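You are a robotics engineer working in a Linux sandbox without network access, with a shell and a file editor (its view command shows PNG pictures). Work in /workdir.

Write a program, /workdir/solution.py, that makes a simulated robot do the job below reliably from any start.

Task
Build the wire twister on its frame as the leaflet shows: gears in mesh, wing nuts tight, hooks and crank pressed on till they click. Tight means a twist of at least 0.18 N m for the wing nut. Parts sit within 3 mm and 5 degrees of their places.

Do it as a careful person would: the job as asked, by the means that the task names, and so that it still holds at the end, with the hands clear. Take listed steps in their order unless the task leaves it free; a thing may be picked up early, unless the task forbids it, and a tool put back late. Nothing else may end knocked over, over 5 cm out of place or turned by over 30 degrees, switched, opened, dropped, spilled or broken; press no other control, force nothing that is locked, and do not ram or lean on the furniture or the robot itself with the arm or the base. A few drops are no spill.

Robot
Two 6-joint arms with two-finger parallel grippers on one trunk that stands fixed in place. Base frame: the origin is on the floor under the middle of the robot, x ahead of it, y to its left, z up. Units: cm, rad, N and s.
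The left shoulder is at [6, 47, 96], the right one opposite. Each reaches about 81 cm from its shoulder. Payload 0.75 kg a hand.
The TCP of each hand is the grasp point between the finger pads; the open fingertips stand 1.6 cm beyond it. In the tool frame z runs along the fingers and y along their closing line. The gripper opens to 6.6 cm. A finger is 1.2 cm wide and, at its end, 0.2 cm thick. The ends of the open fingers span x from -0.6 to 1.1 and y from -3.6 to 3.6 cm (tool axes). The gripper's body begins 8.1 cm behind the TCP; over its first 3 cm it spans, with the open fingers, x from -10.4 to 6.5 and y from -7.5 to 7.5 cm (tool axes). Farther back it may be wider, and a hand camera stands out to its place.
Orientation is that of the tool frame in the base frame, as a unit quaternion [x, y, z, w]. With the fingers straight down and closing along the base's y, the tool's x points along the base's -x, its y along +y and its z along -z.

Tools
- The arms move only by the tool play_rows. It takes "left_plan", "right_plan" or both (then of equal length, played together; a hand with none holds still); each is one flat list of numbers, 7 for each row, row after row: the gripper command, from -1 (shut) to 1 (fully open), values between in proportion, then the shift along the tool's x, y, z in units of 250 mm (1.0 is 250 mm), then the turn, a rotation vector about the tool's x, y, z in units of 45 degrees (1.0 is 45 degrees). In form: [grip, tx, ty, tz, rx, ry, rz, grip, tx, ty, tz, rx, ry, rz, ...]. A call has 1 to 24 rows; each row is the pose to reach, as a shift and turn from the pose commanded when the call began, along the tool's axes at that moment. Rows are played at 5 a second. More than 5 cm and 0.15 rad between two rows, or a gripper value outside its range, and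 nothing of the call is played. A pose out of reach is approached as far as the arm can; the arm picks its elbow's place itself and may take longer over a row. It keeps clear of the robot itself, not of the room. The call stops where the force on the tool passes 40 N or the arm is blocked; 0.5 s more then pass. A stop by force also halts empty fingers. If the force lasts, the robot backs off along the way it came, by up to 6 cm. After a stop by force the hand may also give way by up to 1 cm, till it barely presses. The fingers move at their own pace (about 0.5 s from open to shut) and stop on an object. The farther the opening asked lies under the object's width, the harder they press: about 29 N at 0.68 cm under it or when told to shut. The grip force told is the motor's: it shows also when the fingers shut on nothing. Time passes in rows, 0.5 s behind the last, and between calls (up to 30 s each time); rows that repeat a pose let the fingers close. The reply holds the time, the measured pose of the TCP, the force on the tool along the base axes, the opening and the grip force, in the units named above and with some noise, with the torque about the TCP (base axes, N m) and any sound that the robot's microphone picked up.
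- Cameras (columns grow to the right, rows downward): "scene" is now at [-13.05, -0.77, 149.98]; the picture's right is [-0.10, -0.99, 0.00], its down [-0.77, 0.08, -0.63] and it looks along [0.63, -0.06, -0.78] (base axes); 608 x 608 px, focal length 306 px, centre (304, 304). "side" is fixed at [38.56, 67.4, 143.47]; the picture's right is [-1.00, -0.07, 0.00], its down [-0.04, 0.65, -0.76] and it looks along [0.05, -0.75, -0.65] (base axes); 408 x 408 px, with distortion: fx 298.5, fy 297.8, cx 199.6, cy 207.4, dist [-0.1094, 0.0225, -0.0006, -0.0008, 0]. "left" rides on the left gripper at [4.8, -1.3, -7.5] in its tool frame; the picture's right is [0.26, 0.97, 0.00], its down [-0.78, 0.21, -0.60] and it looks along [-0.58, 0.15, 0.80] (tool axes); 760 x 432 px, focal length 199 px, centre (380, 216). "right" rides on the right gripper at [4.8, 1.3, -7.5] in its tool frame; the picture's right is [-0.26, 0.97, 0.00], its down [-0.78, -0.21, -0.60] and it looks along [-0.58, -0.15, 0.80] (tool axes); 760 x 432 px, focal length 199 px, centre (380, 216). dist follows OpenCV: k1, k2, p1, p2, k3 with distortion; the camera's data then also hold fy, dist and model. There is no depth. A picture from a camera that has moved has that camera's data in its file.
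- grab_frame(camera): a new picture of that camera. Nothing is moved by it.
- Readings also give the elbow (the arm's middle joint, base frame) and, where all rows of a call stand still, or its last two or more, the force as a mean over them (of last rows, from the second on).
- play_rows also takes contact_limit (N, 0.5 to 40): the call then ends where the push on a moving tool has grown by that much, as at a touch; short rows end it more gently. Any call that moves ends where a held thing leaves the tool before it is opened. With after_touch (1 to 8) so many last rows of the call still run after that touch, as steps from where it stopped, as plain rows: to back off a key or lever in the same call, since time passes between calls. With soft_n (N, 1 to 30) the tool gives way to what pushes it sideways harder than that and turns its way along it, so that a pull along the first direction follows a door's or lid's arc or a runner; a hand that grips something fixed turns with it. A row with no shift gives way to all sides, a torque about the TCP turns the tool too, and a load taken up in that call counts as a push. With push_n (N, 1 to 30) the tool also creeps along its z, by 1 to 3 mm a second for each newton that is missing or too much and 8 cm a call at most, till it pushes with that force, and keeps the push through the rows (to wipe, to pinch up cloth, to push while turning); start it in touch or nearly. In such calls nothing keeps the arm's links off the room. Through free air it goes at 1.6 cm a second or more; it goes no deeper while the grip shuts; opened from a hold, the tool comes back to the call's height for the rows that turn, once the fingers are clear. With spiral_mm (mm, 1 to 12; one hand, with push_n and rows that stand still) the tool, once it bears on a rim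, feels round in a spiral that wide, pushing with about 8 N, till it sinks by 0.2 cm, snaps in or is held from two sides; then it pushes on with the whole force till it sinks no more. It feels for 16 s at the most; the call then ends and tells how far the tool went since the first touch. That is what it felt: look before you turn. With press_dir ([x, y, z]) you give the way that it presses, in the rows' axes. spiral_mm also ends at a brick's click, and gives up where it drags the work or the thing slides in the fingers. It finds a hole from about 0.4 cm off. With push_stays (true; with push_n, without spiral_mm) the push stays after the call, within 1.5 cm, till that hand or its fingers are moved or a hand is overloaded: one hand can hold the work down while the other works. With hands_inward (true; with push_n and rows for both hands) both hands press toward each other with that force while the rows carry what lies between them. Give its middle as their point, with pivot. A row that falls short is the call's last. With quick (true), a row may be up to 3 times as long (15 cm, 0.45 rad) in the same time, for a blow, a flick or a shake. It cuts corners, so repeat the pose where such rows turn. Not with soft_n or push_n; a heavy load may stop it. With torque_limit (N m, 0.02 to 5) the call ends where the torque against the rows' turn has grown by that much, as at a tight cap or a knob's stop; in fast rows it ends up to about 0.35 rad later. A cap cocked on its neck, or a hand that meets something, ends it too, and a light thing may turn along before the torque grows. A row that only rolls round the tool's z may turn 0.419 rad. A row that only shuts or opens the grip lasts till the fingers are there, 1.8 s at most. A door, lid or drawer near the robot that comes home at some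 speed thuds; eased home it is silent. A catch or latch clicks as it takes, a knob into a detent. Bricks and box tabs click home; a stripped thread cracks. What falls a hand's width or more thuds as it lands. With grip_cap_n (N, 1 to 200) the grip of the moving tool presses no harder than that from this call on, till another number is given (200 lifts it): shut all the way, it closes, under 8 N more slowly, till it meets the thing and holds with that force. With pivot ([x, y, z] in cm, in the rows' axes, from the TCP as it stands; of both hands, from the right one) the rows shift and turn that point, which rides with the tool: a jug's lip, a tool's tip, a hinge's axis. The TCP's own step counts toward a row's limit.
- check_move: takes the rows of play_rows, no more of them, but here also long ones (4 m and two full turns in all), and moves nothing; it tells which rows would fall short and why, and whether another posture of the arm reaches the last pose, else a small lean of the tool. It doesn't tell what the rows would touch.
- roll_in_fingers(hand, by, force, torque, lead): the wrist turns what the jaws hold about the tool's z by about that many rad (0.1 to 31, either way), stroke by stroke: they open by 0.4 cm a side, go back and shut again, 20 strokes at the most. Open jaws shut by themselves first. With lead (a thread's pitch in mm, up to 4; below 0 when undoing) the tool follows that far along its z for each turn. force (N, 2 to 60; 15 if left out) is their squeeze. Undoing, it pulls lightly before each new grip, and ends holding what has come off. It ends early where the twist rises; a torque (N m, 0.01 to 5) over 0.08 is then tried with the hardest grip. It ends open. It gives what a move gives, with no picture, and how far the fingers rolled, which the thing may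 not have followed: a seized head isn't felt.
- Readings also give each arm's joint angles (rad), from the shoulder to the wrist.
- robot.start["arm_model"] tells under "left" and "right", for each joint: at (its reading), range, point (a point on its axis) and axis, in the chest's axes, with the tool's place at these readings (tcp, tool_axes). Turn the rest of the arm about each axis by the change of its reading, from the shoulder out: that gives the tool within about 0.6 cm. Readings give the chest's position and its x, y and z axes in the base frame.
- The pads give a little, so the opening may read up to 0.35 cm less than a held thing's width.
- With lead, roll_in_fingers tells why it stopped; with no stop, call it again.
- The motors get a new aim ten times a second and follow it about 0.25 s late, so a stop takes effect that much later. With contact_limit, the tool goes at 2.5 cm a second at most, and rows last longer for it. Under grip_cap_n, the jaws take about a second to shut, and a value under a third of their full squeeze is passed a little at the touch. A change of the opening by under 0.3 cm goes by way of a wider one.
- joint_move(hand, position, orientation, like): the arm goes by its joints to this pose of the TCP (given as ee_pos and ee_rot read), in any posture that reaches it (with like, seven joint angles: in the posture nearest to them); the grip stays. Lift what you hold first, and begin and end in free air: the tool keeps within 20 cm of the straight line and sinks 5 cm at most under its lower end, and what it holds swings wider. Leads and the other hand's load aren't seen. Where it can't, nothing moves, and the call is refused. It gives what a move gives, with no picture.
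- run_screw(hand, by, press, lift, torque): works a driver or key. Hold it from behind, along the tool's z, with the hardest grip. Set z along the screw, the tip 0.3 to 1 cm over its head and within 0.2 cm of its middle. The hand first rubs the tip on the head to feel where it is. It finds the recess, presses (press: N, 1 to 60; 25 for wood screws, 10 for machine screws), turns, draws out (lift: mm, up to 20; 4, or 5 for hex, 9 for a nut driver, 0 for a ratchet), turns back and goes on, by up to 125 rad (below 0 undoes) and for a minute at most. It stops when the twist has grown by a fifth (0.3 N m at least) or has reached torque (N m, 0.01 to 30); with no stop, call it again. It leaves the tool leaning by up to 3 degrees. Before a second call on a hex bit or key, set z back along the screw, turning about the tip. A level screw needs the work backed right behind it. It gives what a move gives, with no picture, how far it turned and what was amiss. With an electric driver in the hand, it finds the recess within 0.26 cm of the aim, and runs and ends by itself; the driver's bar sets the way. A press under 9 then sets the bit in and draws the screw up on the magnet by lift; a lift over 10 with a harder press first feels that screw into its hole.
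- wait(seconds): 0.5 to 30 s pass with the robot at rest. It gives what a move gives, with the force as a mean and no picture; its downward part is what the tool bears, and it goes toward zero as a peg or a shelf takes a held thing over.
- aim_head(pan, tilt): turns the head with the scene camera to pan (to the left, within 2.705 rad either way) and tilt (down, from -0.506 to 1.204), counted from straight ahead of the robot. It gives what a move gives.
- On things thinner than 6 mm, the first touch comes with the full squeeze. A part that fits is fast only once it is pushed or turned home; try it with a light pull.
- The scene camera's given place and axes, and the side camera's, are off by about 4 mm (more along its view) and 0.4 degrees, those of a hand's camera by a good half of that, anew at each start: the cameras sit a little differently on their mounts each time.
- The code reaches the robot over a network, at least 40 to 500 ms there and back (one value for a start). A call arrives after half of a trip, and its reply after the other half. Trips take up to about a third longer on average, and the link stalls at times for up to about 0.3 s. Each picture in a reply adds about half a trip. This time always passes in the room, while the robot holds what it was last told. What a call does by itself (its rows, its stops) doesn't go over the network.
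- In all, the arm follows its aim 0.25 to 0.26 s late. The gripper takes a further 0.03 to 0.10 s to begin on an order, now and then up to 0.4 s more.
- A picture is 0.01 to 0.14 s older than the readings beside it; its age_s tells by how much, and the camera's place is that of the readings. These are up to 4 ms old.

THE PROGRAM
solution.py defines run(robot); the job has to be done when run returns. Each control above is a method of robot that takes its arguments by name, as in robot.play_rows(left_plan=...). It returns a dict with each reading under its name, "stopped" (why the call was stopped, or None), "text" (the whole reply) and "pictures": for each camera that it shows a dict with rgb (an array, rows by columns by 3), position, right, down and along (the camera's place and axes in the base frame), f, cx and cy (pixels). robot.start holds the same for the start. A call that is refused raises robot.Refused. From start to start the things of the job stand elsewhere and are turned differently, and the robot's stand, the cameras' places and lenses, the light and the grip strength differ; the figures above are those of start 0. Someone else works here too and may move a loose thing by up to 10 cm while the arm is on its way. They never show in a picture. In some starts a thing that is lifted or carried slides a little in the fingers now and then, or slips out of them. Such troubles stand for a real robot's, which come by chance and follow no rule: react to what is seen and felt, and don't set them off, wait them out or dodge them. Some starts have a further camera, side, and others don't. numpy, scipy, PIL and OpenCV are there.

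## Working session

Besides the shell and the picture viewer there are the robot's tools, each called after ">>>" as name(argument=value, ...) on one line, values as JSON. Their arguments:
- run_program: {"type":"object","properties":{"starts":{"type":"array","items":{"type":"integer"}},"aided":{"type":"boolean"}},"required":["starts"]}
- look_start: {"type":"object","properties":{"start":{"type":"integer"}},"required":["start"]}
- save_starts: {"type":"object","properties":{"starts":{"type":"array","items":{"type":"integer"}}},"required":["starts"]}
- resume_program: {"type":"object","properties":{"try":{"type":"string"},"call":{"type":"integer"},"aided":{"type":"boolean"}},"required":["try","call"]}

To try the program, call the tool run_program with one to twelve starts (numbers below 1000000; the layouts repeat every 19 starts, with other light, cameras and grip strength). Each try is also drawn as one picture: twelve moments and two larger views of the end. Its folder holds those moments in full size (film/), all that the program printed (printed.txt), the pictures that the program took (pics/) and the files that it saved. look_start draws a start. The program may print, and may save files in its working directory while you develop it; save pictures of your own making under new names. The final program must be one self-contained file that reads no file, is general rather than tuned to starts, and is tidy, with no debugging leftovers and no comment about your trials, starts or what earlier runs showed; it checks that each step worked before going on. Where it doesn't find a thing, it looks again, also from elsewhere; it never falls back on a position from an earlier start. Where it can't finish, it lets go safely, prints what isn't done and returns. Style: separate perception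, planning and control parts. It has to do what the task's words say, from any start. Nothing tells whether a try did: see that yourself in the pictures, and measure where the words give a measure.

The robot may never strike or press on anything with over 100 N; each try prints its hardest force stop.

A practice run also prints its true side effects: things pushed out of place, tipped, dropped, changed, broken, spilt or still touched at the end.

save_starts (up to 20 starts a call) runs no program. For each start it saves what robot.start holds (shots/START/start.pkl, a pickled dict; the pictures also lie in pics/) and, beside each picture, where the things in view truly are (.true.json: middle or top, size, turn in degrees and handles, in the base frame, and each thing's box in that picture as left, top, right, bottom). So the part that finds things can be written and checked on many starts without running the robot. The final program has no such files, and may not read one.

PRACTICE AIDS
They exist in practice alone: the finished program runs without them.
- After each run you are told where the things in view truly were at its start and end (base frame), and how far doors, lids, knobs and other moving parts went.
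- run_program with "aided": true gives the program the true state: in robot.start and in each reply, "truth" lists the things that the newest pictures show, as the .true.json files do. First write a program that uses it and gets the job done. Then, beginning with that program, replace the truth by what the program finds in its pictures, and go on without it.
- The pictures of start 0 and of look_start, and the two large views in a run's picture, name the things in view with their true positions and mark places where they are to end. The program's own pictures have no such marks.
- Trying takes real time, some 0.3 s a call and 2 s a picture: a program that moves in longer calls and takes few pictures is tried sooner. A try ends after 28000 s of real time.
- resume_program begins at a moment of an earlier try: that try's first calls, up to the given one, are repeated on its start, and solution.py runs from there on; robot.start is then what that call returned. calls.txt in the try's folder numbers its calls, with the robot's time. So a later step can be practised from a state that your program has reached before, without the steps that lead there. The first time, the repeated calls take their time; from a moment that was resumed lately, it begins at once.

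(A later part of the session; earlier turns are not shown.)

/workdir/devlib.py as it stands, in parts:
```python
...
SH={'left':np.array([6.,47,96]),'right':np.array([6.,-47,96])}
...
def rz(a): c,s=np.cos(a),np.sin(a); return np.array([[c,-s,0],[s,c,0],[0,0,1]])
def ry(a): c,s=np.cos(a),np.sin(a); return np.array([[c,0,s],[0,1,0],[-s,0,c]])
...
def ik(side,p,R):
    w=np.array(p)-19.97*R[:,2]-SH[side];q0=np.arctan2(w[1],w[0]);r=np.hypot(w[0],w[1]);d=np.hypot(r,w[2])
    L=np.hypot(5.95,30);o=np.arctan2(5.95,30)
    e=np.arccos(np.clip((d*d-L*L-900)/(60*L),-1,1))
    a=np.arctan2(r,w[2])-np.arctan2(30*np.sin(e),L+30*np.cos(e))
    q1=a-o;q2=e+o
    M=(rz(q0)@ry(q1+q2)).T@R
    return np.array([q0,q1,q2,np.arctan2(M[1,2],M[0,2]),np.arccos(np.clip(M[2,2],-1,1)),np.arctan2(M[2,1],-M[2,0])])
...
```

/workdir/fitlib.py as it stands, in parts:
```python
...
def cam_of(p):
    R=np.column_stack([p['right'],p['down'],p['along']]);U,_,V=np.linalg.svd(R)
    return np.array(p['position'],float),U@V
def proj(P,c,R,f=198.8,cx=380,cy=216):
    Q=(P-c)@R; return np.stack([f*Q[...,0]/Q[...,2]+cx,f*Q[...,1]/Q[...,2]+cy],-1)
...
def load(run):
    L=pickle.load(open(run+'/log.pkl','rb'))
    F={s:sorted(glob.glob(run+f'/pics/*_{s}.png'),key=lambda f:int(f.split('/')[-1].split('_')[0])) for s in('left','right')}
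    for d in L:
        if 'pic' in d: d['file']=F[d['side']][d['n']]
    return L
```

View /workdir/v/a.png

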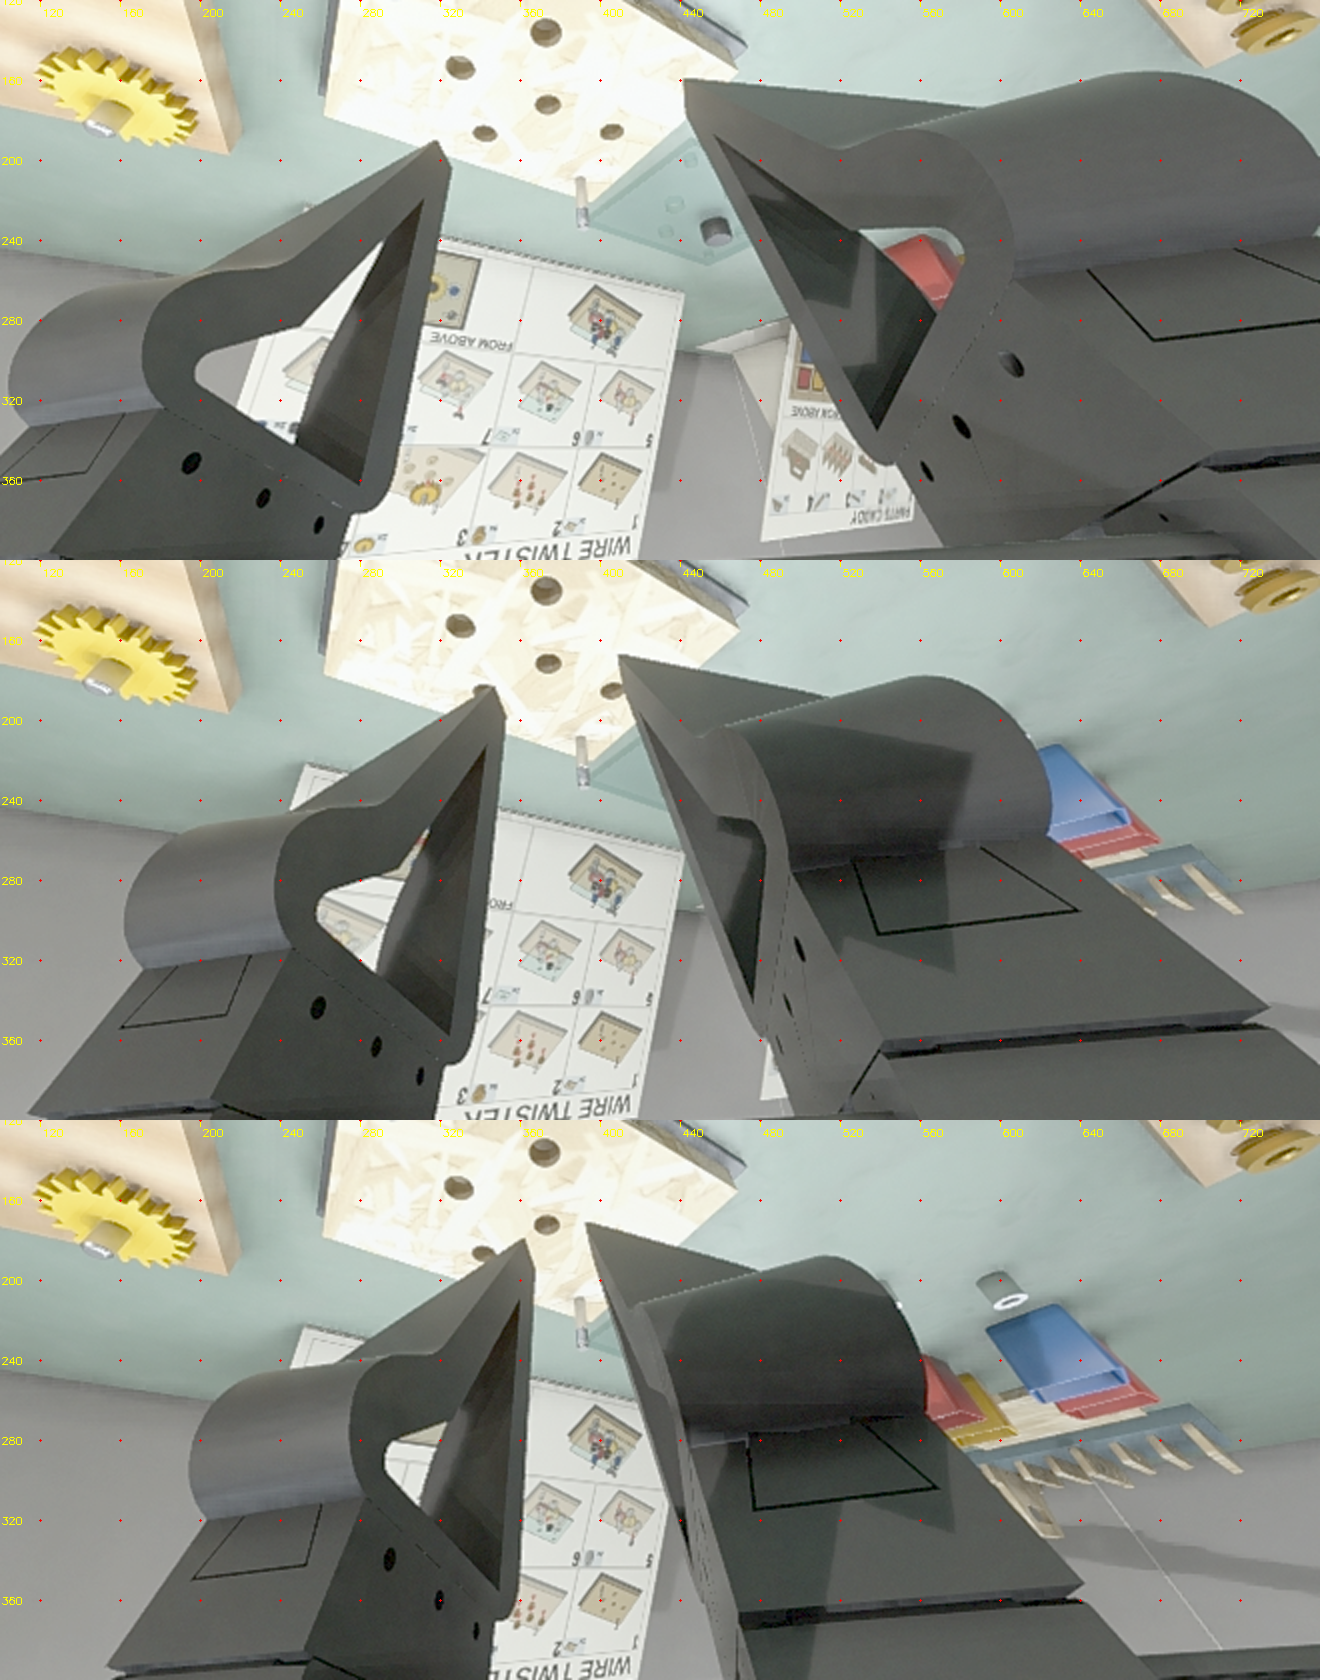

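```bash
cd /workdir; ls; cat devlib.py; cat prog.py; cat fitlib.py; cat mont.py
```

```text
devlib.py
fitlib.py
mont.py
pics
prog.py
runs
shots
solution.py
start0
v
import numpy as np, pickle, time, json
from scipy.spatial.transform import Rotation as Rot
np.set_printoptions(precision=2,suppress=True,linewidth=200)
DOWN=np.diag([-1.,1,-1])
def Rz(a): return Rot.from_euler('z',a,degrees=True).as_matrix()
def Ry(a): return Rot.from_euler('y',a,degrees=True).as_matrix()
def Rx(a): return Rot.from_euler('x',a,degrees=True).as_matrix()
SH={'left':np.array([6.,47,96]),'right':np.array([6.,-47,96])}
def wrist_dist(side,p,R): return np.linalg.norm(np.array(p)-19.97*R[:,2]-SH[side])
def radial(side,p,tilt,spin=0):
    az=np.degrees(np.arctan2(p[1]-SH[side][1],p[0]-6))
    return Rz(az)@Ry(-tilt)@DOWN@Rz(spin)
class Arm:
    def __init__(s,robot,side):
        s.r=robot;s.side=side;s.last=robot.start
        s.p,s.R=s.meas(); s.g=1
    def meas(s):
        return np.array(s.last[s.side+'_ee_pos']),Rot.from_quat(s.last[s.side+'_ee_rot']).as_matrix()
    def go(s,p,R=None,step=3,hold=2,**k):
        p=np.array(p,float)
        if R is None: R=s.R
        assert wrist_dist(s.side,p,R)<60.3,(p,wrist_dist(s.side,p,R))
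        d=s.R.T@(p-s.p); rv=Rot.from_matrix(s.R.T@R).as_rotvec()
        n=int(max(1,np.ceil(np.linalg.norm(d)/step),np.ceil(np.linalg.norm(rv)/0.13)))
        if n+hold>24:
            s.go((s.p+p)/2,s.R@Rot.from_rotvec(rv/2).as_matrix(),step,0,**k); return s.go(p,R,step,hold,**k)
        rows=[]
        for i in list(range(1,n+1))+[n]*hold:
            rows+=[s.g]+list(d*i/n/25)+list(rv*i/n/(np.pi/4))
        s.last=s.r.play_rows(**{s.side+'_plan':rows},**k)
        s.p,s.R=p,R
        s.show()
        return s.last
    def show(s):
        mp,mR=s.meas();L=s.last
        extra=[l for l in L['text'].split('\n') if not l.startswith(('left','right','chest','head','time'))]
        print(s.side[0],'cmd',s.p,'err',mp-s.p,np.degrees(Rot.from_matrix(mR@s.R.T).as_rotvec()),'F',L[s.side+'_ft_force'],'op',L[s.side+'_opening'],L[s.side+'_grip_force'],L['stopped'],extra)
    def snap(s):
        return s.r.grab_frame(camera=s.side)
def rz(a): c,s=np.cos(a),np.sin(a); return np.array([[c,-s,0],[s,c,0],[0,0,1]])
def ry(a): c,s=np.cos(a),np.sin(a); return np.array([[c,0,s],[0,1,0],[-s,0,c]])
def fk(side,q):
    A=rz(q[0]);B=A@ry(q[1]+q[2]);R=B@rz(q[3])@ry(q[4])@rz(q[5])
    return SH[side]+A@ry(q[1])@[5.95,0,30]+30*B[:,2]+19.97*R[:,2],R
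def ik(side,p,R):
    w=np.array(p)-19.97*R[:,2]-SH[side];q0=np.arctan2(w[1],w[0]);r=np.hypot(w[0],w[1]);d=np.hypot(r,w[2])
    L=np.hypot(5.95,30);o=np.arctan2(5.95,30)
    e=np.arccos(np.clip((d*d-L*L-900)/(60*L),-1,1))
    a=np.arctan2(r,w[2])-np.arctan2(30*np.sin(e),L+30*np.cos(e))
    q1=a-o;q2=e+o
    M=(rz(q0)@ry(q1+q2)).T@R
    return np.array([q0,q1,q2,np.arctan2(M[1,2],M[0,2]),np.arccos(np.clip(M[2,2],-1,1)),np.arctan2(M[2,1],-M[2,0])])
def qread(side,r):
    q=np.array(r[side+'_joint angles'])[[0,1,3,4,5,6]]
    return q*([1]*6 if side=='right' else [-1,1,1,-1,1,-1])
LOG=[]
def rec(A,tag,O=None):
    d={k:v for k,v in (O or A).last.items() if k not in('pictures','text')}
    d.update(side=A.side,tag=tag,cp=A.p.copy(),cR=A.R.copy())
    g=A.snap();p=g['pictures'][A.side]
    d['pic']={k:v for k,v in p.items() if k!='rgb'}
    d['n']=sum(1 for x in LOG if 'pic' in x and x['side']==A.side)+1
    LOG.append(d)
def run(robot):
    try: main(robot)
    finally: pickle.dump(LOG,open("log.pkl","wb"))
def view(A,t,az,tilt,dist=11,lift=0,tag='v'):
    R=Rz(az)@Ry(-tilt)@DOWN
    cam=np.array([4.735,1.27 if A.side=='right' else -1.27,-7.41])
    ray=np.array([-.3,-.14 if A.side=='right' else .14,.94]);ray/=np.linalg.norm(ray)
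    p=np.array(t)-R@(cam+ray*dist)+[0,0,lift]
    if wrist_dist(A.side,p,R)>60: print('skip',tag,az,tilt);return
    A.go(p,R);rec(A,tag)
def main(robot):
    Arm.show=lambda s:None
    L=Arm(robot,'left');R=Arm(robot,'right')
    L.go([35,35,100],DOWN);R.go([35,-35,100],DOWN)
    for A,sg in((R,-1),(L,1)):
        A.go([45,sg*20,95],radial(A.side,[45,sg*20],15))
        A.go([50,sg*6,88],radial(A.side,[50,sg*6],20))
        for op in (1,.5,0,-.5,-1):
            A.g=op;A.go(A.p,hold=4);rec(A,'op')
        for p,az,t,sp in (([52,sg*1,85],0,25,0),([52,sg*1,85],25,35,0),([52,sg*1,85],-25,35,0),([50,sg*0,86],0,15,30),([50,sg*0,86],0,15,-30),([56,sg*3,83],0,45,0)):
            Rm=Rz(az)@radial(A.side,p,t,sp)
            if wrist_dist(A.side,p,Rm)<60: A.go(p,Rm);rec(A,'cal')
        A.go([42,sg*15,92],radial(A.side,[42,sg*15],10))
    # hands photograph each other
    L.g=0
    for pR,spin in (([42,-8,92],0),([42,-8,92],45),([42,-8,92],90),([42,-8,92],-60)):
        L.go([46,4,88],radial('left',[46,4],0,spin))
        R.go([42,-6,91],radial('right',[42,-6],50));rec(R,'hand')
    L.go([42,20,95],radial('left',[42,20],10));L.g=-1
    R.go([42,-15,95],radial('right',[42,-15],10))
    for t,tag in(([42.2,-22.3,75],'nut'),([47.6,-40.6,76],'hook'),([49.3,-31.3,75.5],'crank'),([57.2,-22.3,77.5],'small'),([67.5,-27,77.5],'large')):
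        az0=np.degrees(np.arctan2(t[1]+47,t[0]-6))
        for az,tilt in((0,5 if tag!='large' else 20),(45,40),(-45,40)):
            view(R,t,az0+az,tilt,15.5,tag=tag)
        R.go(R.p+[0,0,5])
    R.go([35,-35,100],DOWN)
    for t,tag in(([37.1,5.5,76],'bush'),([51.8,22.5,75],'sleeve'),([62.8,15.4,75],'cover')):
        az0=np.degrees(np.arctan2(t[1]-47,t[0]-6))
        for az,tilt in((0,5 if tag!='cover' else 10),(45,40),(-45,40)):
            view(L,t,az0+az,tilt,15 if tag!='cover' else 16,tag=tag)
        L.go(L.p+[0,0,5])
import numpy as np, cv2, glob, pickle, json
from scipy.spatial.transform import Rotation as Rot
from scipy.optimize import least_squares
from devlib import *
def rot(v): return cv2.Rodrigues(np.asarray(v,float))[0]
def cam_of(p):
    R=np.column_stack([p['right'],p['down'],p['along']]);U,_,V=np.linalg.svd(R)
    return np.array(p['position'],float),U@V
def proj(P,c,R,f=198.8,cx=380,cy=216):
    Q=(P-c)@R; return np.stack([f*Q[...,0]/Q[...,2]+cx,f*Q[...,1]/Q[...,2]+cy],-1)
def samp(im,uv):
    sh=uv.shape[:-1];u=uv.reshape(-1,1,2).astype('f4') if uv.ndim!=3 else uv.astype('f4')
    o=cv2.remap(im,u[...,0]-.5,u[...,1]-.5,cv2.INTER_LINEAR,borderMode=cv2.BORDER_REPLICATE)
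    return o.reshape(sh+im.shape[2:])
def circ(c,r,n=24):
    a=np.arange(n)*2*np.pi/n;d=np.stack([np.cos(a),np.sin(a),0*a],1)
    return np.array(c)+r*d,d
def edges(g,uv,nr,W):
    t=np.arange(-W-1,W+1.01,.5)
    pr=samp(g,uv[:,None]+t[None,:,None]*nr[:,None])
    d=pr[:,2:]-pr[:,:-2];t=t[1:-1]
    k=np.clip(d.argmax(1),1,len(t)-2);i=np.arange(len(k))
    a,b,c=d[i,k-1],d[i,k],d[i,k+1]
    return t[k]+.25*np.clip((a-c)/np.minimum(a-2*b+c,-1e-6),-2,2),b,pr
def load(run):
    L=pickle.load(open(run+'/log.pkl','rb'))
    F={s:sorted(glob.glob(run+f'/pics/*_{s}.png'),key=lambda f:int(f.split('/')[-1].split('_')[0])) for s in('left','right')}
    for d in L:
        if 'pic' in d: d['file']=F[d['side']][d['n']]
    return L
import cv2,numpy as np,sys,glob
def mont(files,out,cols=2,scale=1,crop=None,flip=True,label=True):
    ims=[]
    for f in files:
        im=cv2.imread(f) if isinstance(f,str) else f
        if flip and im.shape[1]==760: im=im[::-1,::-1]
        if crop: im=im[crop[1]:crop[3],crop[0]:crop[2]]
        im=cv2.resize(im,None,fx=scale,fy=scale,interpolation=cv2.INTER_CUBIC if scale>=1 else cv2.INTER_AREA)
        if label and isinstance(f,str): cv2.putText(im,f.split('/')[-1][:-4],(3,14),0,.5,(0,255,255),1)
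        ims.append(im)
    h=max(i.shape[0] for i in ims);w=max(i.shape[1] for i in ims)
    ims=[cv2.copyMakeBorder(i,0,h-i.shape[0],0,w-i.shape[1],0) for i in ims]
    while len(ims)%cols: ims.append(np.zeros_like(ims[0]))
    cv2.imwrite(out,np.vstack([np.hstack(ims[i:i+cols]) for i in range(0,len(ims),cols)]))
def zoom(f,box,s,gamma=1,flip=False,grid=20):
    im=cv2.imread(f) if isinstance(f,str) else f
    x0,y0,x1,y1=[int(b) for b in box]
    im=cv2.copyMakeBorder(im,200,200,200,200,0)[y0+200:y1+200,x0+200:x1+200]
    im=(255*(im/255.)**gamma).astype('u1')
    im=cv2.resize(im,None,fx=s,fy=s,interpolation=cv2.INTER_CUBIC)
    if grid:
      for x in range(-(-x0//grid)*grid,x1,grid):
        cv2.line(im,((x-x0)*s,0),((x-x0)*s,6),(0,255,255),1);cv2.putText(im,str(x),((x-x0)*s+2,16),0,.35,(0,255,255),1)
        for y in range(-(-y0//grid)*grid,y1,grid): cv2.circle(im,((x-x0)*s,(y-y0)*s),1,(0,0,255),-1)
      for y in range(-(-y0//grid)*grid,y1,grid): cv2.putText(im,str(y),(1,(y-y0)*s+4),0,.35,(0,255,255),1)
    return im
```

View /workdir/start0/pics/000_scene.png

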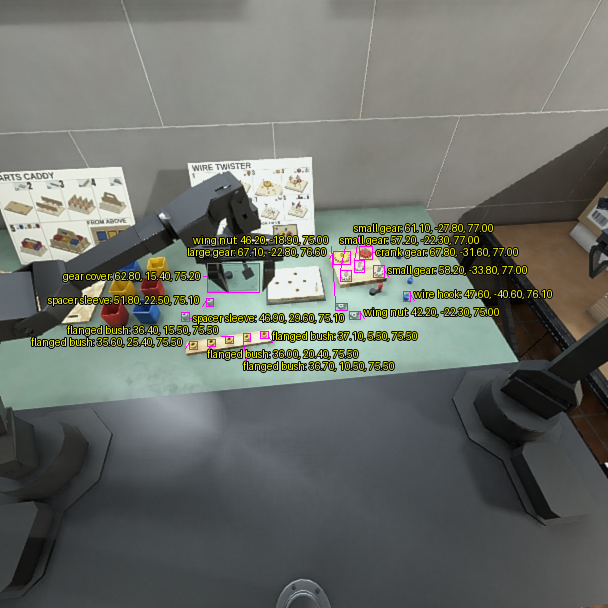

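```bash
cd /workdir; cat > /tmp/c1.py <<'E'
import sys; sys.path.insert(0,'/workdir')
from fitlib import *
from mont import *
L=load('runs/009_start0')
T=dict(nut=[42.2,-22.3,75],hook=[47.6,-40.6,76],crank=[49.3,-31.3,75.5],small=[57.2,-22.3,77.5],large=[67.1,-22.8,77],bush=[37.1,5.5,76],sleeve=[51.8,22.5,75],cover=[62.8,15.4,75])
for i,d in enumerate(L):
    if d['tag'] in T:
        c,R=cam_of(d['pic']);uv=proj(np.array(T[d['tag']]),c,R)
        print(i,d['tag'],d['file'].split('/')[-1],uv,c,d['cp'],np.array(d[d['side']+'_ee_pos'])-d['cp'])
E
python3 /tmp/c1.py; ls runs/009_start0 runs/009_start0/film
```

```text
26 nut 083_right.png [380.16 152.38] [ 36.49 -24.42  88.91] [ 41.23 -21.87  82.19] [ 0.46 -0.7  -0.33]
27 nut 085_right.png [374.94 155.92] [ 37.95 -34.99  83.21] [ 40.46 -26.63  80.57] [ 0.3  -0.35 -0.07]
28 nut 088_right.png [378.37 152.91] [ 31.85 -27.97  82.65] [ 37.87 -20.56  80.57] [ 1.56 -3.71 -0.79]
29 hook 091_right.png [ 53.22 127.3 ] [ 31.66 -28.19  87.46] [ 46.91 -39.79  83.19] [-7.71 15.37  1.31]
30 hook 094_right.png [-848.19 -375.65] [ 34.35 -33.26  83.73] [ 44.16 -43.76  81.57] [-4.09 17.34  2.17]
31 hook 096_right.png [-620.22 -228.97] [ 34.14 -32.86  83.71] [ 44.44 -37.16  81.57] [-4.17 10.8   2.21]
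32 crank 100_right.png [ 112.08 -131.22] [ 31.95 -29.44  89.5 ] [ 48.46 -30.64  82.69] [-15.54   7.63   0.7 ]
33 crank 102_right.png [ 331.6  4020.21] [ 44.1  -29.18  86.77] [ 46.54 -35.07  81.07] [-8.86 10.78  1.78]
34 crank 104_right.png [-172.56  -57.52] [ 32.28 -33.83  82.38] [ 45.53 -28.54  81.07] [-11.82   3.46   0.28]
35 small 108_right.png [ -780.18 -1140.3 ] [ 23.61 -24.75  90.06] [ 56.3  -21.73  84.69] [-34.3    2.25  -1.69]
36 small 110_right.png [363.05 485.15] [ 34.15 -18.95  87.79] [ 54.83 -26.33  83.07] [-28.2    8.06  -0.11]
37 small 113_right.png [112000.34  37724.8 ] [ 25.77 -29.56  83.35] [ 53.17 -19.93  83.07] [-29.65  -1.27  -1.86]
38 large 116_right.png [560.74 618.54] [ 23.43 -13.75  89.79] [ 64.94 -26.88  84.3 ] [-45.81  18.03  -0.65]
39 large 118_right.png [203.48 460.54] [29.31 -4.86 88.39] [ 64.61 -30.67  83.07] [-42.67  24.66   0.28]
40 large 121_right.png [789.5  402.89] [ 22.73 -18.25  84.04] [ 63.83 -24.11  83.07] [-44.18  13.88  -1.58]
41 bush 126_left.png [397.31 154.88] [31.65  8.64 89.76] [36.21  5.29 82.73] [-0.37 -0.13  0.02]
42 bush 128_left.png [400.71 146.02] [24.49  4.79 84.48] [32.86  5.26 81.3 ] [ 0.18 -0.36  0.57]
43 bush 130_left.png [394.54 150.09] [28.46 12.84 83.52] [36.86  9.74 81.3 ] [-2.1  -2.53 -0.56]
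44 sleeve 134_left.png [275.26 249.64] [30.51 22.92 88.98] [51.08 21.94 81.73] [-15.93   3.97   0.17]
45 sleeve 136_left.png [171.68 118.98] [31.91 14.51 83.12] [48.06 20.49 80.3 ] [-13.61   2.28   0.12]
46 sleeve 138_left.png [386.19 214.02] [23.39 30.09 82.88] [49.79 26.24 80.3 ] [-18.24   1.41  -0.05]
47 cover 142_left.png [-175.26 -125.41] [44.08 17.29 83.72] [58.26 13.09 80.83] [-11.49  12.41   0.19]
48 cover 144_left.png [315.72 205.12] [35.03 33.02 83.21] [60.49 19.94 80.83] [-17.21  11.09  -0.35]
runs/009_start0:
calls.txt
film
film.png
log.pkl
pics
printed.txt
solution.py

runs/009_start0/film:
00_0s.png
01_14s.png
02_33s.png
03_45s.png
04_57s.png
05_70s.png
06_88s.png
07_100s.png
08_112s.png
09_128s.png
10_157s.png
11_174s.png
```

```bash
cd /workdir; cat > /tmp/c2.py <<'E'
import sys; sys.path.insert(0,'/workdir')
from fitlib import *
def jac(side,q):
    A=rz(q[0]);B=A@ry(q[1]+q[2]);C=B@rz(q[3]);D=C@ry(q[4]);R=D@rz(q[5])
    s=SH[side];e=s+A@ry(q[1])@[5.95,0,30];w=e+30*B[:,2];p=w+19.97*R[:,2]
    ax=[np.array([0,0,1.]),A[:,1],A[:,1],B[:,2],C[:,1],D[:,2]];pt=[s,s,e,w,w,w]
    return np.array([np.r_[np.cross(a,p-o)/100,a] for a,o in zip(ax,pt)]).T
for run in ('007_start0','007_start2','008_start2'):
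  L=pickle.load(open('runs/'+run+'/log.pkl','rb'))
  for side in('right','left'):
    E=[];T=[];Q=[]
    for d in L:
        if d.get('side')!=side or 'cp' not in d: continue
        p=np.array(d[side+'_ee_pos']);R=Rot.from_quat(d[side+'_ee_rot']).as_matrix()
        q=ik(side,p,R);qc=ik(side,d['cp'],d['cR']);e=(q-qc+np.pi)%(2*np.pi)-np.pi
        F=d.get(side+'_mean force',d[side+'_ft_force'])
        E.append(e*1e3);T.append(jac(side,q).T@np.r_[F,d[side+'_moment']]);Q.append(q)
    if not E: continue
    E=np.array(E);T=np.array(T);Q=np.array(Q);print(run,side,len(E))
    for j in range(6):
        A=np.c_[T[:,j],np.ones(len(E))];x=np.linalg.lstsq(A,E[:,j],rcond=None)[0]
        print('  j',j,'mrad/Nm %.2f off %.1f res %.2f  stdE %.2f tau range %.2f %.2f'%(x[0],x[1],np.std(E[:,j]-A@x),E[:,j].std(),T[:,j].min(),T[:,j].max()))
E
python3 /tmp/c2.py
```

```text
007_start0 right 68
  j 0 mrad/Nm 2.05 off -1.9 res 3.07  stdE 3.26 tau range -1.21 1.31
  j 1 mrad/Nm 6.17 off 17.8 res 12.86  stdE 14.70 tau range -1.71 3.47
  j 2 mrad/Nm 1.63 off 9.5 res 7.29  stdE 8.39 tau range -3.61 3.88
  j 3 mrad/Nm 1.99 off -22.0 res 5.43  stdE 5.43 tau range -0.22 0.28
  j 4 mrad/Nm -0.13 off 0.7 res 5.91  stdE 5.91 tau range -2.75 3.23
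  j 5 mrad/Nm -13.10 off 5.8 res 5.36  stdE 5.39 tau range -0.10 0.09
007_start0 left 67
  j 0 mrad/Nm 1.26 off 0.5 res 2.51  stdE 2.65 tau range -1.90 1.83
  j 1 mrad/Nm 10.21 off 4.9 res 10.51  stdE 16.50 tau range -2.24 2.98
  j 2 mrad/Nm 2.74 off -4.5 res 8.27  stdE 9.80 tau range -2.86 3.22
  j 3 mrad/Nm 29.36 off -7.6 res 6.82  stdE 7.15 tau range -0.16 0.19
  j 4 mrad/Nm -1.36 off 6.8 res 7.04  stdE 7.34 tau range -2.44 2.60
  j 5 mrad/Nm -11.01 off 1.7 res 7.20  stdE 7.23 tau range -0.11 0.10
007_start2 right 68
  j 0 mrad/Nm 1.07 off 0.6 res 2.91  stdE 2.96 tau range -1.62 1.45
  j 1 mrad/Nm 6.02 off 11.7 res 14.27  stdE 15.56 tau range -1.32 3.25
  j 2 mrad/Nm 2.63 off -10.0 res 6.04  stdE 9.07 tau range -3.93 4.26
  j 3 mrad/Nm 26.47 off -1.4 res 6.25  stdE 6.88 tau range -0.23 0.33
  j 4 mrad/Nm -1.43 off 9.4 res 5.64  stdE 6.27 tau range -2.99 3.17
  j 5 mrad/Nm -41.63 off 1.6 res 5.64  stdE 6.43 tau range -0.12 0.12
007_start2 left 67
  j 0 mrad/Nm 0.97 off 0.1 res 2.71  stdE 2.79 tau range -1.97 1.65
  j 1 mrad/Nm 9.84 off 5.7 res 11.33  stdE 15.30 tau range -1.40 3.46
  j 2 mrad/Nm 2.20 off -8.8 res 6.66  stdE 8.27 tau range -2.97 4.02
  j 3 mrad/Nm 32.95 off -2.5 res 8.59  stdE 8.97 tau range -0.28 0.13
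  j 4 mrad/Nm -0.16 off 8.3 res 5.95  stdE 5.95 tau range -2.75 3.11
  j 5 mrad/Nm -41.29 off -0.2 res 9.33  stdE 9.80 tau range -0.13 0.13
008_start2 right 75
  j 0 mrad/Nm 0.67 off -1.8 res 0.99  stdE 1.01 tau range -0.96 0.45
  j 1 mrad/Nm 2.15 off 10.2 res 7.33  stdE 7.91 tau range -2.18 2.73
  j 2 mrad/Nm 3.45 off -19.6 res 7.64  stdE 9.79 tau range -1.53 4.36
  j 3 mrad/Nm 4.08 off 1.5 res 1.63  stdE 1.66 tau range -0.18 0.18
  j 4 mrad/Nm -1.93 off 13.3 res 5.58  stdE 5.98 tau range -1.15 3.07
  j 5 mrad/Nm -16.70 off -2.4 res 1.53  stdE 1.60 tau range -0.02 0.09
```

```bash
cd /workdir; cat /tmp/ba.py; echo ------; cat /tmp/cal.py; echo; python3 -c "
import pickle;s=pickle.load(open('shots/0/start.pkl','rb'));print([k for k in s]);print(s['arm_model']['right']);print({k:v for k,v in s['pictures']['scene'].items() if k!='rgb'})"
```

```text
import sys;sys.path.insert(0,'/workdir')
from fitlib import *
from mont import mont
G0=dict(x0=-6.8,x1=6.8,y0=-10.1,y1=7.3,r=.72)
C=np.array([57,-3.6,76.4])
H=np.array([[0,0,0],[0,4.2,0],[3.637,-2.1,0],[-3.637,-2.1,0],[0,-4.8,0]])
def model(g,Hh=H):
    P=[];N=[];K=[]
    for i,h in enumerate(Hh):
        p,d=circ(h,g['r']);P+=[p];N+=[d];K+=[i]*len(p)
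    s=np.linspace(.04,.96,30)
    for k,(a,b,n) in enumerate((((g['x0'],g['y0']),(g['x0'],g['y1']),(1,0)),((g['x1'],g['y0']),(g['x1'],g['y1']),(-1,0)),((g['x0'],g['y0']),(g['x1'],g['y0']),(0,1)),((g['x0'],g['y1']),(g['x1'],g['y1']),(0,-1)))):
        P+=[np.c_[np.outer(1-s,a)+np.outer(s,b),0*s]];N+=[np.tile(n+(0,),(30,1))];K+=[5+k]*30
    return np.vstack(P)+C,np.vstack(N).astype(float),np.array(K)
def normals(P,N,c,R):
    T=np.cross([0,0,1],N);uv=proj(P,c,R);t=proj(P+.01*T,c,R)-uv;n=np.stack([t[:,1],-t[:,0]],1);n/=np.linalg.norm(n,axis=1)[:,None]
    n*=np.sign(((proj(P+.01*N,c,R)-uv)*n).sum(1))[:,None];return uv,n
def fit(d,g):
    im=cv2.imread(d['file']).astype('f4');gr=cv2.GaussianBlur(im[...,2],(0,0),.6)
    c0,R0=cam_of(d['pic']);P,N,K=model(g)
    if 'c' in d: c,R=d['c'],d['R']
    else:
        best=-1e9;gb=cv2.GaussianBlur(gr,(0,0),1.5)
        ring=np.vstack([circ(h+C,1.2,8)[0] for h in H]);inn=np.vstack([circ(h+C,.35,8)[0] for h in H])
        dx,dy=np.meshgrid(np.arange(-3,3,.15),np.arange(-3,3,.15));D=np.stack([dx.ravel(),dy.ravel(),0*dx.ravel()],1)
        a=proj(ring[None]-D[:,None],c0,R0);b=proj(inn[None]-D[:,None],c0,R0)
        ok=(b[...,1]>0)&(a[...,1]>0)
        sc=(np.clip(samp(gb,a)-samp(gb,b),-30,100)*ok).sum(1)
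        c,R=c0+D[sc.argmax()],R0
    for W in (10,8,5,3,2,2) if 'c' not in d else (3,2):
        uv,n=normals(P,N,c,R);t,s,pr=edges(gr,uv,n,W)
        ok=(s>15)&(uv[:,1]>3)&(uv[:,0]>3)&(uv[:,0]<757)&(pr[:,-1]>120)&((uv[:,1]<170))
        if W>5: ok&=(K<5)|(W<10)
        m=uv+t[:,None]*n
        f=lambda x:np.r_[((proj(P[ok],c0+x[:3],rot(x[3:])@R0)-m[ok])*n[ok]).sum(1),x[:3]/1.5*.3,x[3:]/.08*.3]
        x=least_squares(f,np.r_[c-c0,Rot.from_matrix(R@R0.T).as_rotvec()],loss='cauchy',f_scale=W/5).x
        c,R=c0+x[:3],rot(x[3:])@R0
    d.update(c=c,R=R,ok=ok,m=m,nn=n,res=f(x)[:-6],c0=c0,R0=R0,nh=sum(ok[K==i].sum()>16 for i in range(5)),nl=sum(ok[K==i].sum()>8 for i in range(5,9)))
if __name__=='__main__':
  Ls={st:load(f'runs/007_start{st}') for st in(0,2)}
  D=[d for L in Ls.values() for d in L if 'pic' in d]
  g=dict(G0)
  for it in range(3):
    for d in D: fit(d,g)
    good=[d for d in D if d['nh']>=4 and d['nl']>=2]
    keys=list(g)
    def res(y):
        gg=dict(zip(keys,y));P,N,K=model(gg);out=[]
        for d in good:
            ok=d['ok']
            f=lambda x:((proj(P[ok],d['c']+x[:3],rot(x[3:])@d['R'])-d['m'][ok])*d['nn'][ok]).sum(1)
            r=f(np.zeros(6));J=np.column_stack([(f(e*1e-5)-r)/1e-5 for e in np.eye(6)]);w=1/np.sqrt(1+(d['res']/.5)**2)
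            x=np.linalg.lstsq(J*w[:,None],-r*w,rcond=None)[0];out.append((r+J@x)*w)
        return np.concatenate(out)
    s=least_squares(res,list(g.values()),diff_step=1e-4);g=dict(zip(keys,s.x));print(len(good),{k:round(float(v),3) for k,v in g.items()},np.sqrt(np.mean(s.fun**2)))
  pickle.dump(Ls,open('/tmp/Ls.pkl','wb'))
  ims=[]
  for d in D[::15]:
    im=cv2.imread(d['file']);P,N,K=model(g)
    for (u,v),o in zip(proj(P,d['c'],d['R']),d['ok']): cv2.circle(im,(int(u),int(v)),1,(0,0,255) if o else (255,0,0),-1)
    ims.append(im)
  mont(ims,'v/a.png',4,crop=(150,200,610,432))
  np.set_printoptions(precision=2)
  for st,L in Ls.items():
    for d in L:
      if 'pic' in d and d['tag']=='rand' and d['nh']>=4 and st==0: print(d['side'],d['nh'],d['nl'],round(np.median(abs(d['res'])),2),d['c']-d['c0'],np.degrees(Rot.from_matrix(d['R']@d['R0'].T).as_rotvec()),np.degrees(Rot.from_matrix(d['R0'].T@d['R']).as_rotvec()))
------
import sys;sys.path.insert(0,'/workdir');sys.path.insert(0,'/tmp')
from fitlib import *
import ba
np.set_printoptions(precision=2,suppress=True,linewidth=200)
Ls=pickle.load(open('/tmp/Ls.pkl','rb'))
g={'x0': -6.52, 'x1': 6.52, 'y0': -10.157, 'y1': 7.194, 'r': 0.709}
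P,N,K=ba.model(g)
def mount(d):
    q=qread(d['side'],d);p,R=fk(d['side'],q);c,Rc=cam_of(d['pic']);return R.T@(c-p),R.T@Rc
for st,L in Ls.items():
  for side in('right','left'):
    D=[d for d in L if 'pic' in d and d['side']==side]
    M=[mount(d) for d in D];mc=np.median([m[0] for m in M],0);mR=Rot.from_matrix([m[1] for m in M]).mean().as_matrix()
    print(st,side,'mount',mc,np.std([m[0] for m in M],0),mR.T.round(4).tolist())
    for d in D:
        c,Rc=cam_of(d['pic']);R=Rc@mR.T;d['q']=ik(side,c-R@mc,R)
    def cam(d,x):
        p,R=fk(side,d['q']+x[:6]);return p+R@(mc+x[6:9]),R@rot(x[9:12])@mR
    for it in range(2):
        G=[d for d in D if d['nh']+d['nl']>=(7 if it==0 else 5) and np.median(abs(d['res']))<.25]
        def f(x):
            o=[]
            for d in G:
                c,R=cam(d,x);ok=d['ok']
                o.append((((proj((P[ok]-ba.C)*(1+x[15])+ba.C+x[12:15],c,R))-d['m'][ok])*d['nn'][ok]).sum(1)/5)
            return np.concatenate(o+[x[:6]/.03*.1,x[6:9]/.25*.1,x[9:12]/.005*.1,x[12:15]*.1/.5])
        x=least_squares(f,np.zeros(16),loss='cauchy',f_scale=.2).x
        if it==0:
            for d in D:
                c,R=cam(d,x);d['c']=c-x[12:15];d['R']=R;ba.fit(d,g);ba.fit(d,g)
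    print(len(G),'off',np.degrees(x[:6]),'mount',x[6:9],np.degrees(x[9:12]),'frame',x[12:15],'scale',x[15]*100)
    for d in G:
        c,R=cam(d,x);c2=(d['c']-ba.C)*(1+x[15])+ba.C+x[12:15];tc=-mR.T@mc
        e=(c2+d['R']@tc)-(c+R@tc);A=rz(d['q'][0])
        d['e']=np.r_[A.T@e*10,np.degrees(A.T@Rot.from_matrix(d['R']@R.T).as_rotvec())]
        if st==0 and side=='right':print(' ',d['tag'],d['nh'],d['nl'],d['e'],((d['q']-ik(side,d['cp'],d['cR']))*1000).round(0))
    print(' std',np.std([d['e'] for d in G if d['tag']=='rand'],0),np.std([d['e'] for d in G if d['tag']=='step'],0))
pickle.dump(Ls,open('/tmp/Ls2.pkl','wb'))

['stopped', 'text', 'time', 'left_ee_pos', 'left_ee_rot', 'left_ft_force', 'left_moment', 'left_opening', 'left_grip_force', 'left_joint angles', 'left_elbow', 'right_ee_pos', 'right_ee_rot', 'right_ft_force', 'right_moment', 'right_opening', 'right_grip_force', 'right_joint angles', 'right_elbow', 'chest position', 'chest axes', 'head pan, tilt', 'pictures', 'arm_model']
{'at': [-0.86917, 0.03787, 0.0, 1.67045, -0.00297, 1.46189, -0.8676], 'range': [[-3.05433, 3.05433], [-1.81514, 1.22173], [0.0, 0.0], [0.03491, 3.10669], [-3.05433, 3.05433], [-1.8326, 2.19911], [-3.05433, 3.05433]], 'point': [[6.0, -47.0, -4.8], [6.0, -47.0, 0.0], [6.0, -47.0, 0.0], [10.57, -52.41, 29.75], [23.36, -67.54, 27.01], [29.76, -75.11, 25.64], [29.54, -74.9, 15.17]], 'axis': [[0.0, 0.0, 1.0], [0.7638, 0.6455, 0.0], [0.0, 0.0, 0.0], [0.7638, 0.6455, 0.0], [0.6394, -0.7566, -0.137], [0.7635, 0.6458, -0.0029], [-0.0207, 0.0199, -0.9996]], 'slides': [False, False, False, False, False, False, False], 'tcp': [29.35, -74.71, 5.68], 'tool_axes': [[-0.9998, 0.0017, 0.0199], [0.0021, 0.9998, 0.0199], [-0.0199, 0.0199, -0.9996]]}
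{'position': array([-13.05,  -0.77, 149.98]), 'right': array([-0.1009, -0.9949,  0.    ]), 'down': array([-0.7731,  0.0784, -0.6294]), 'along': array([ 0.6261, -0.0635, -0.7771]), 'f': 306.1, 'cx': 304.0, 'cy': 304.0, 'age_s': 0.037}
```

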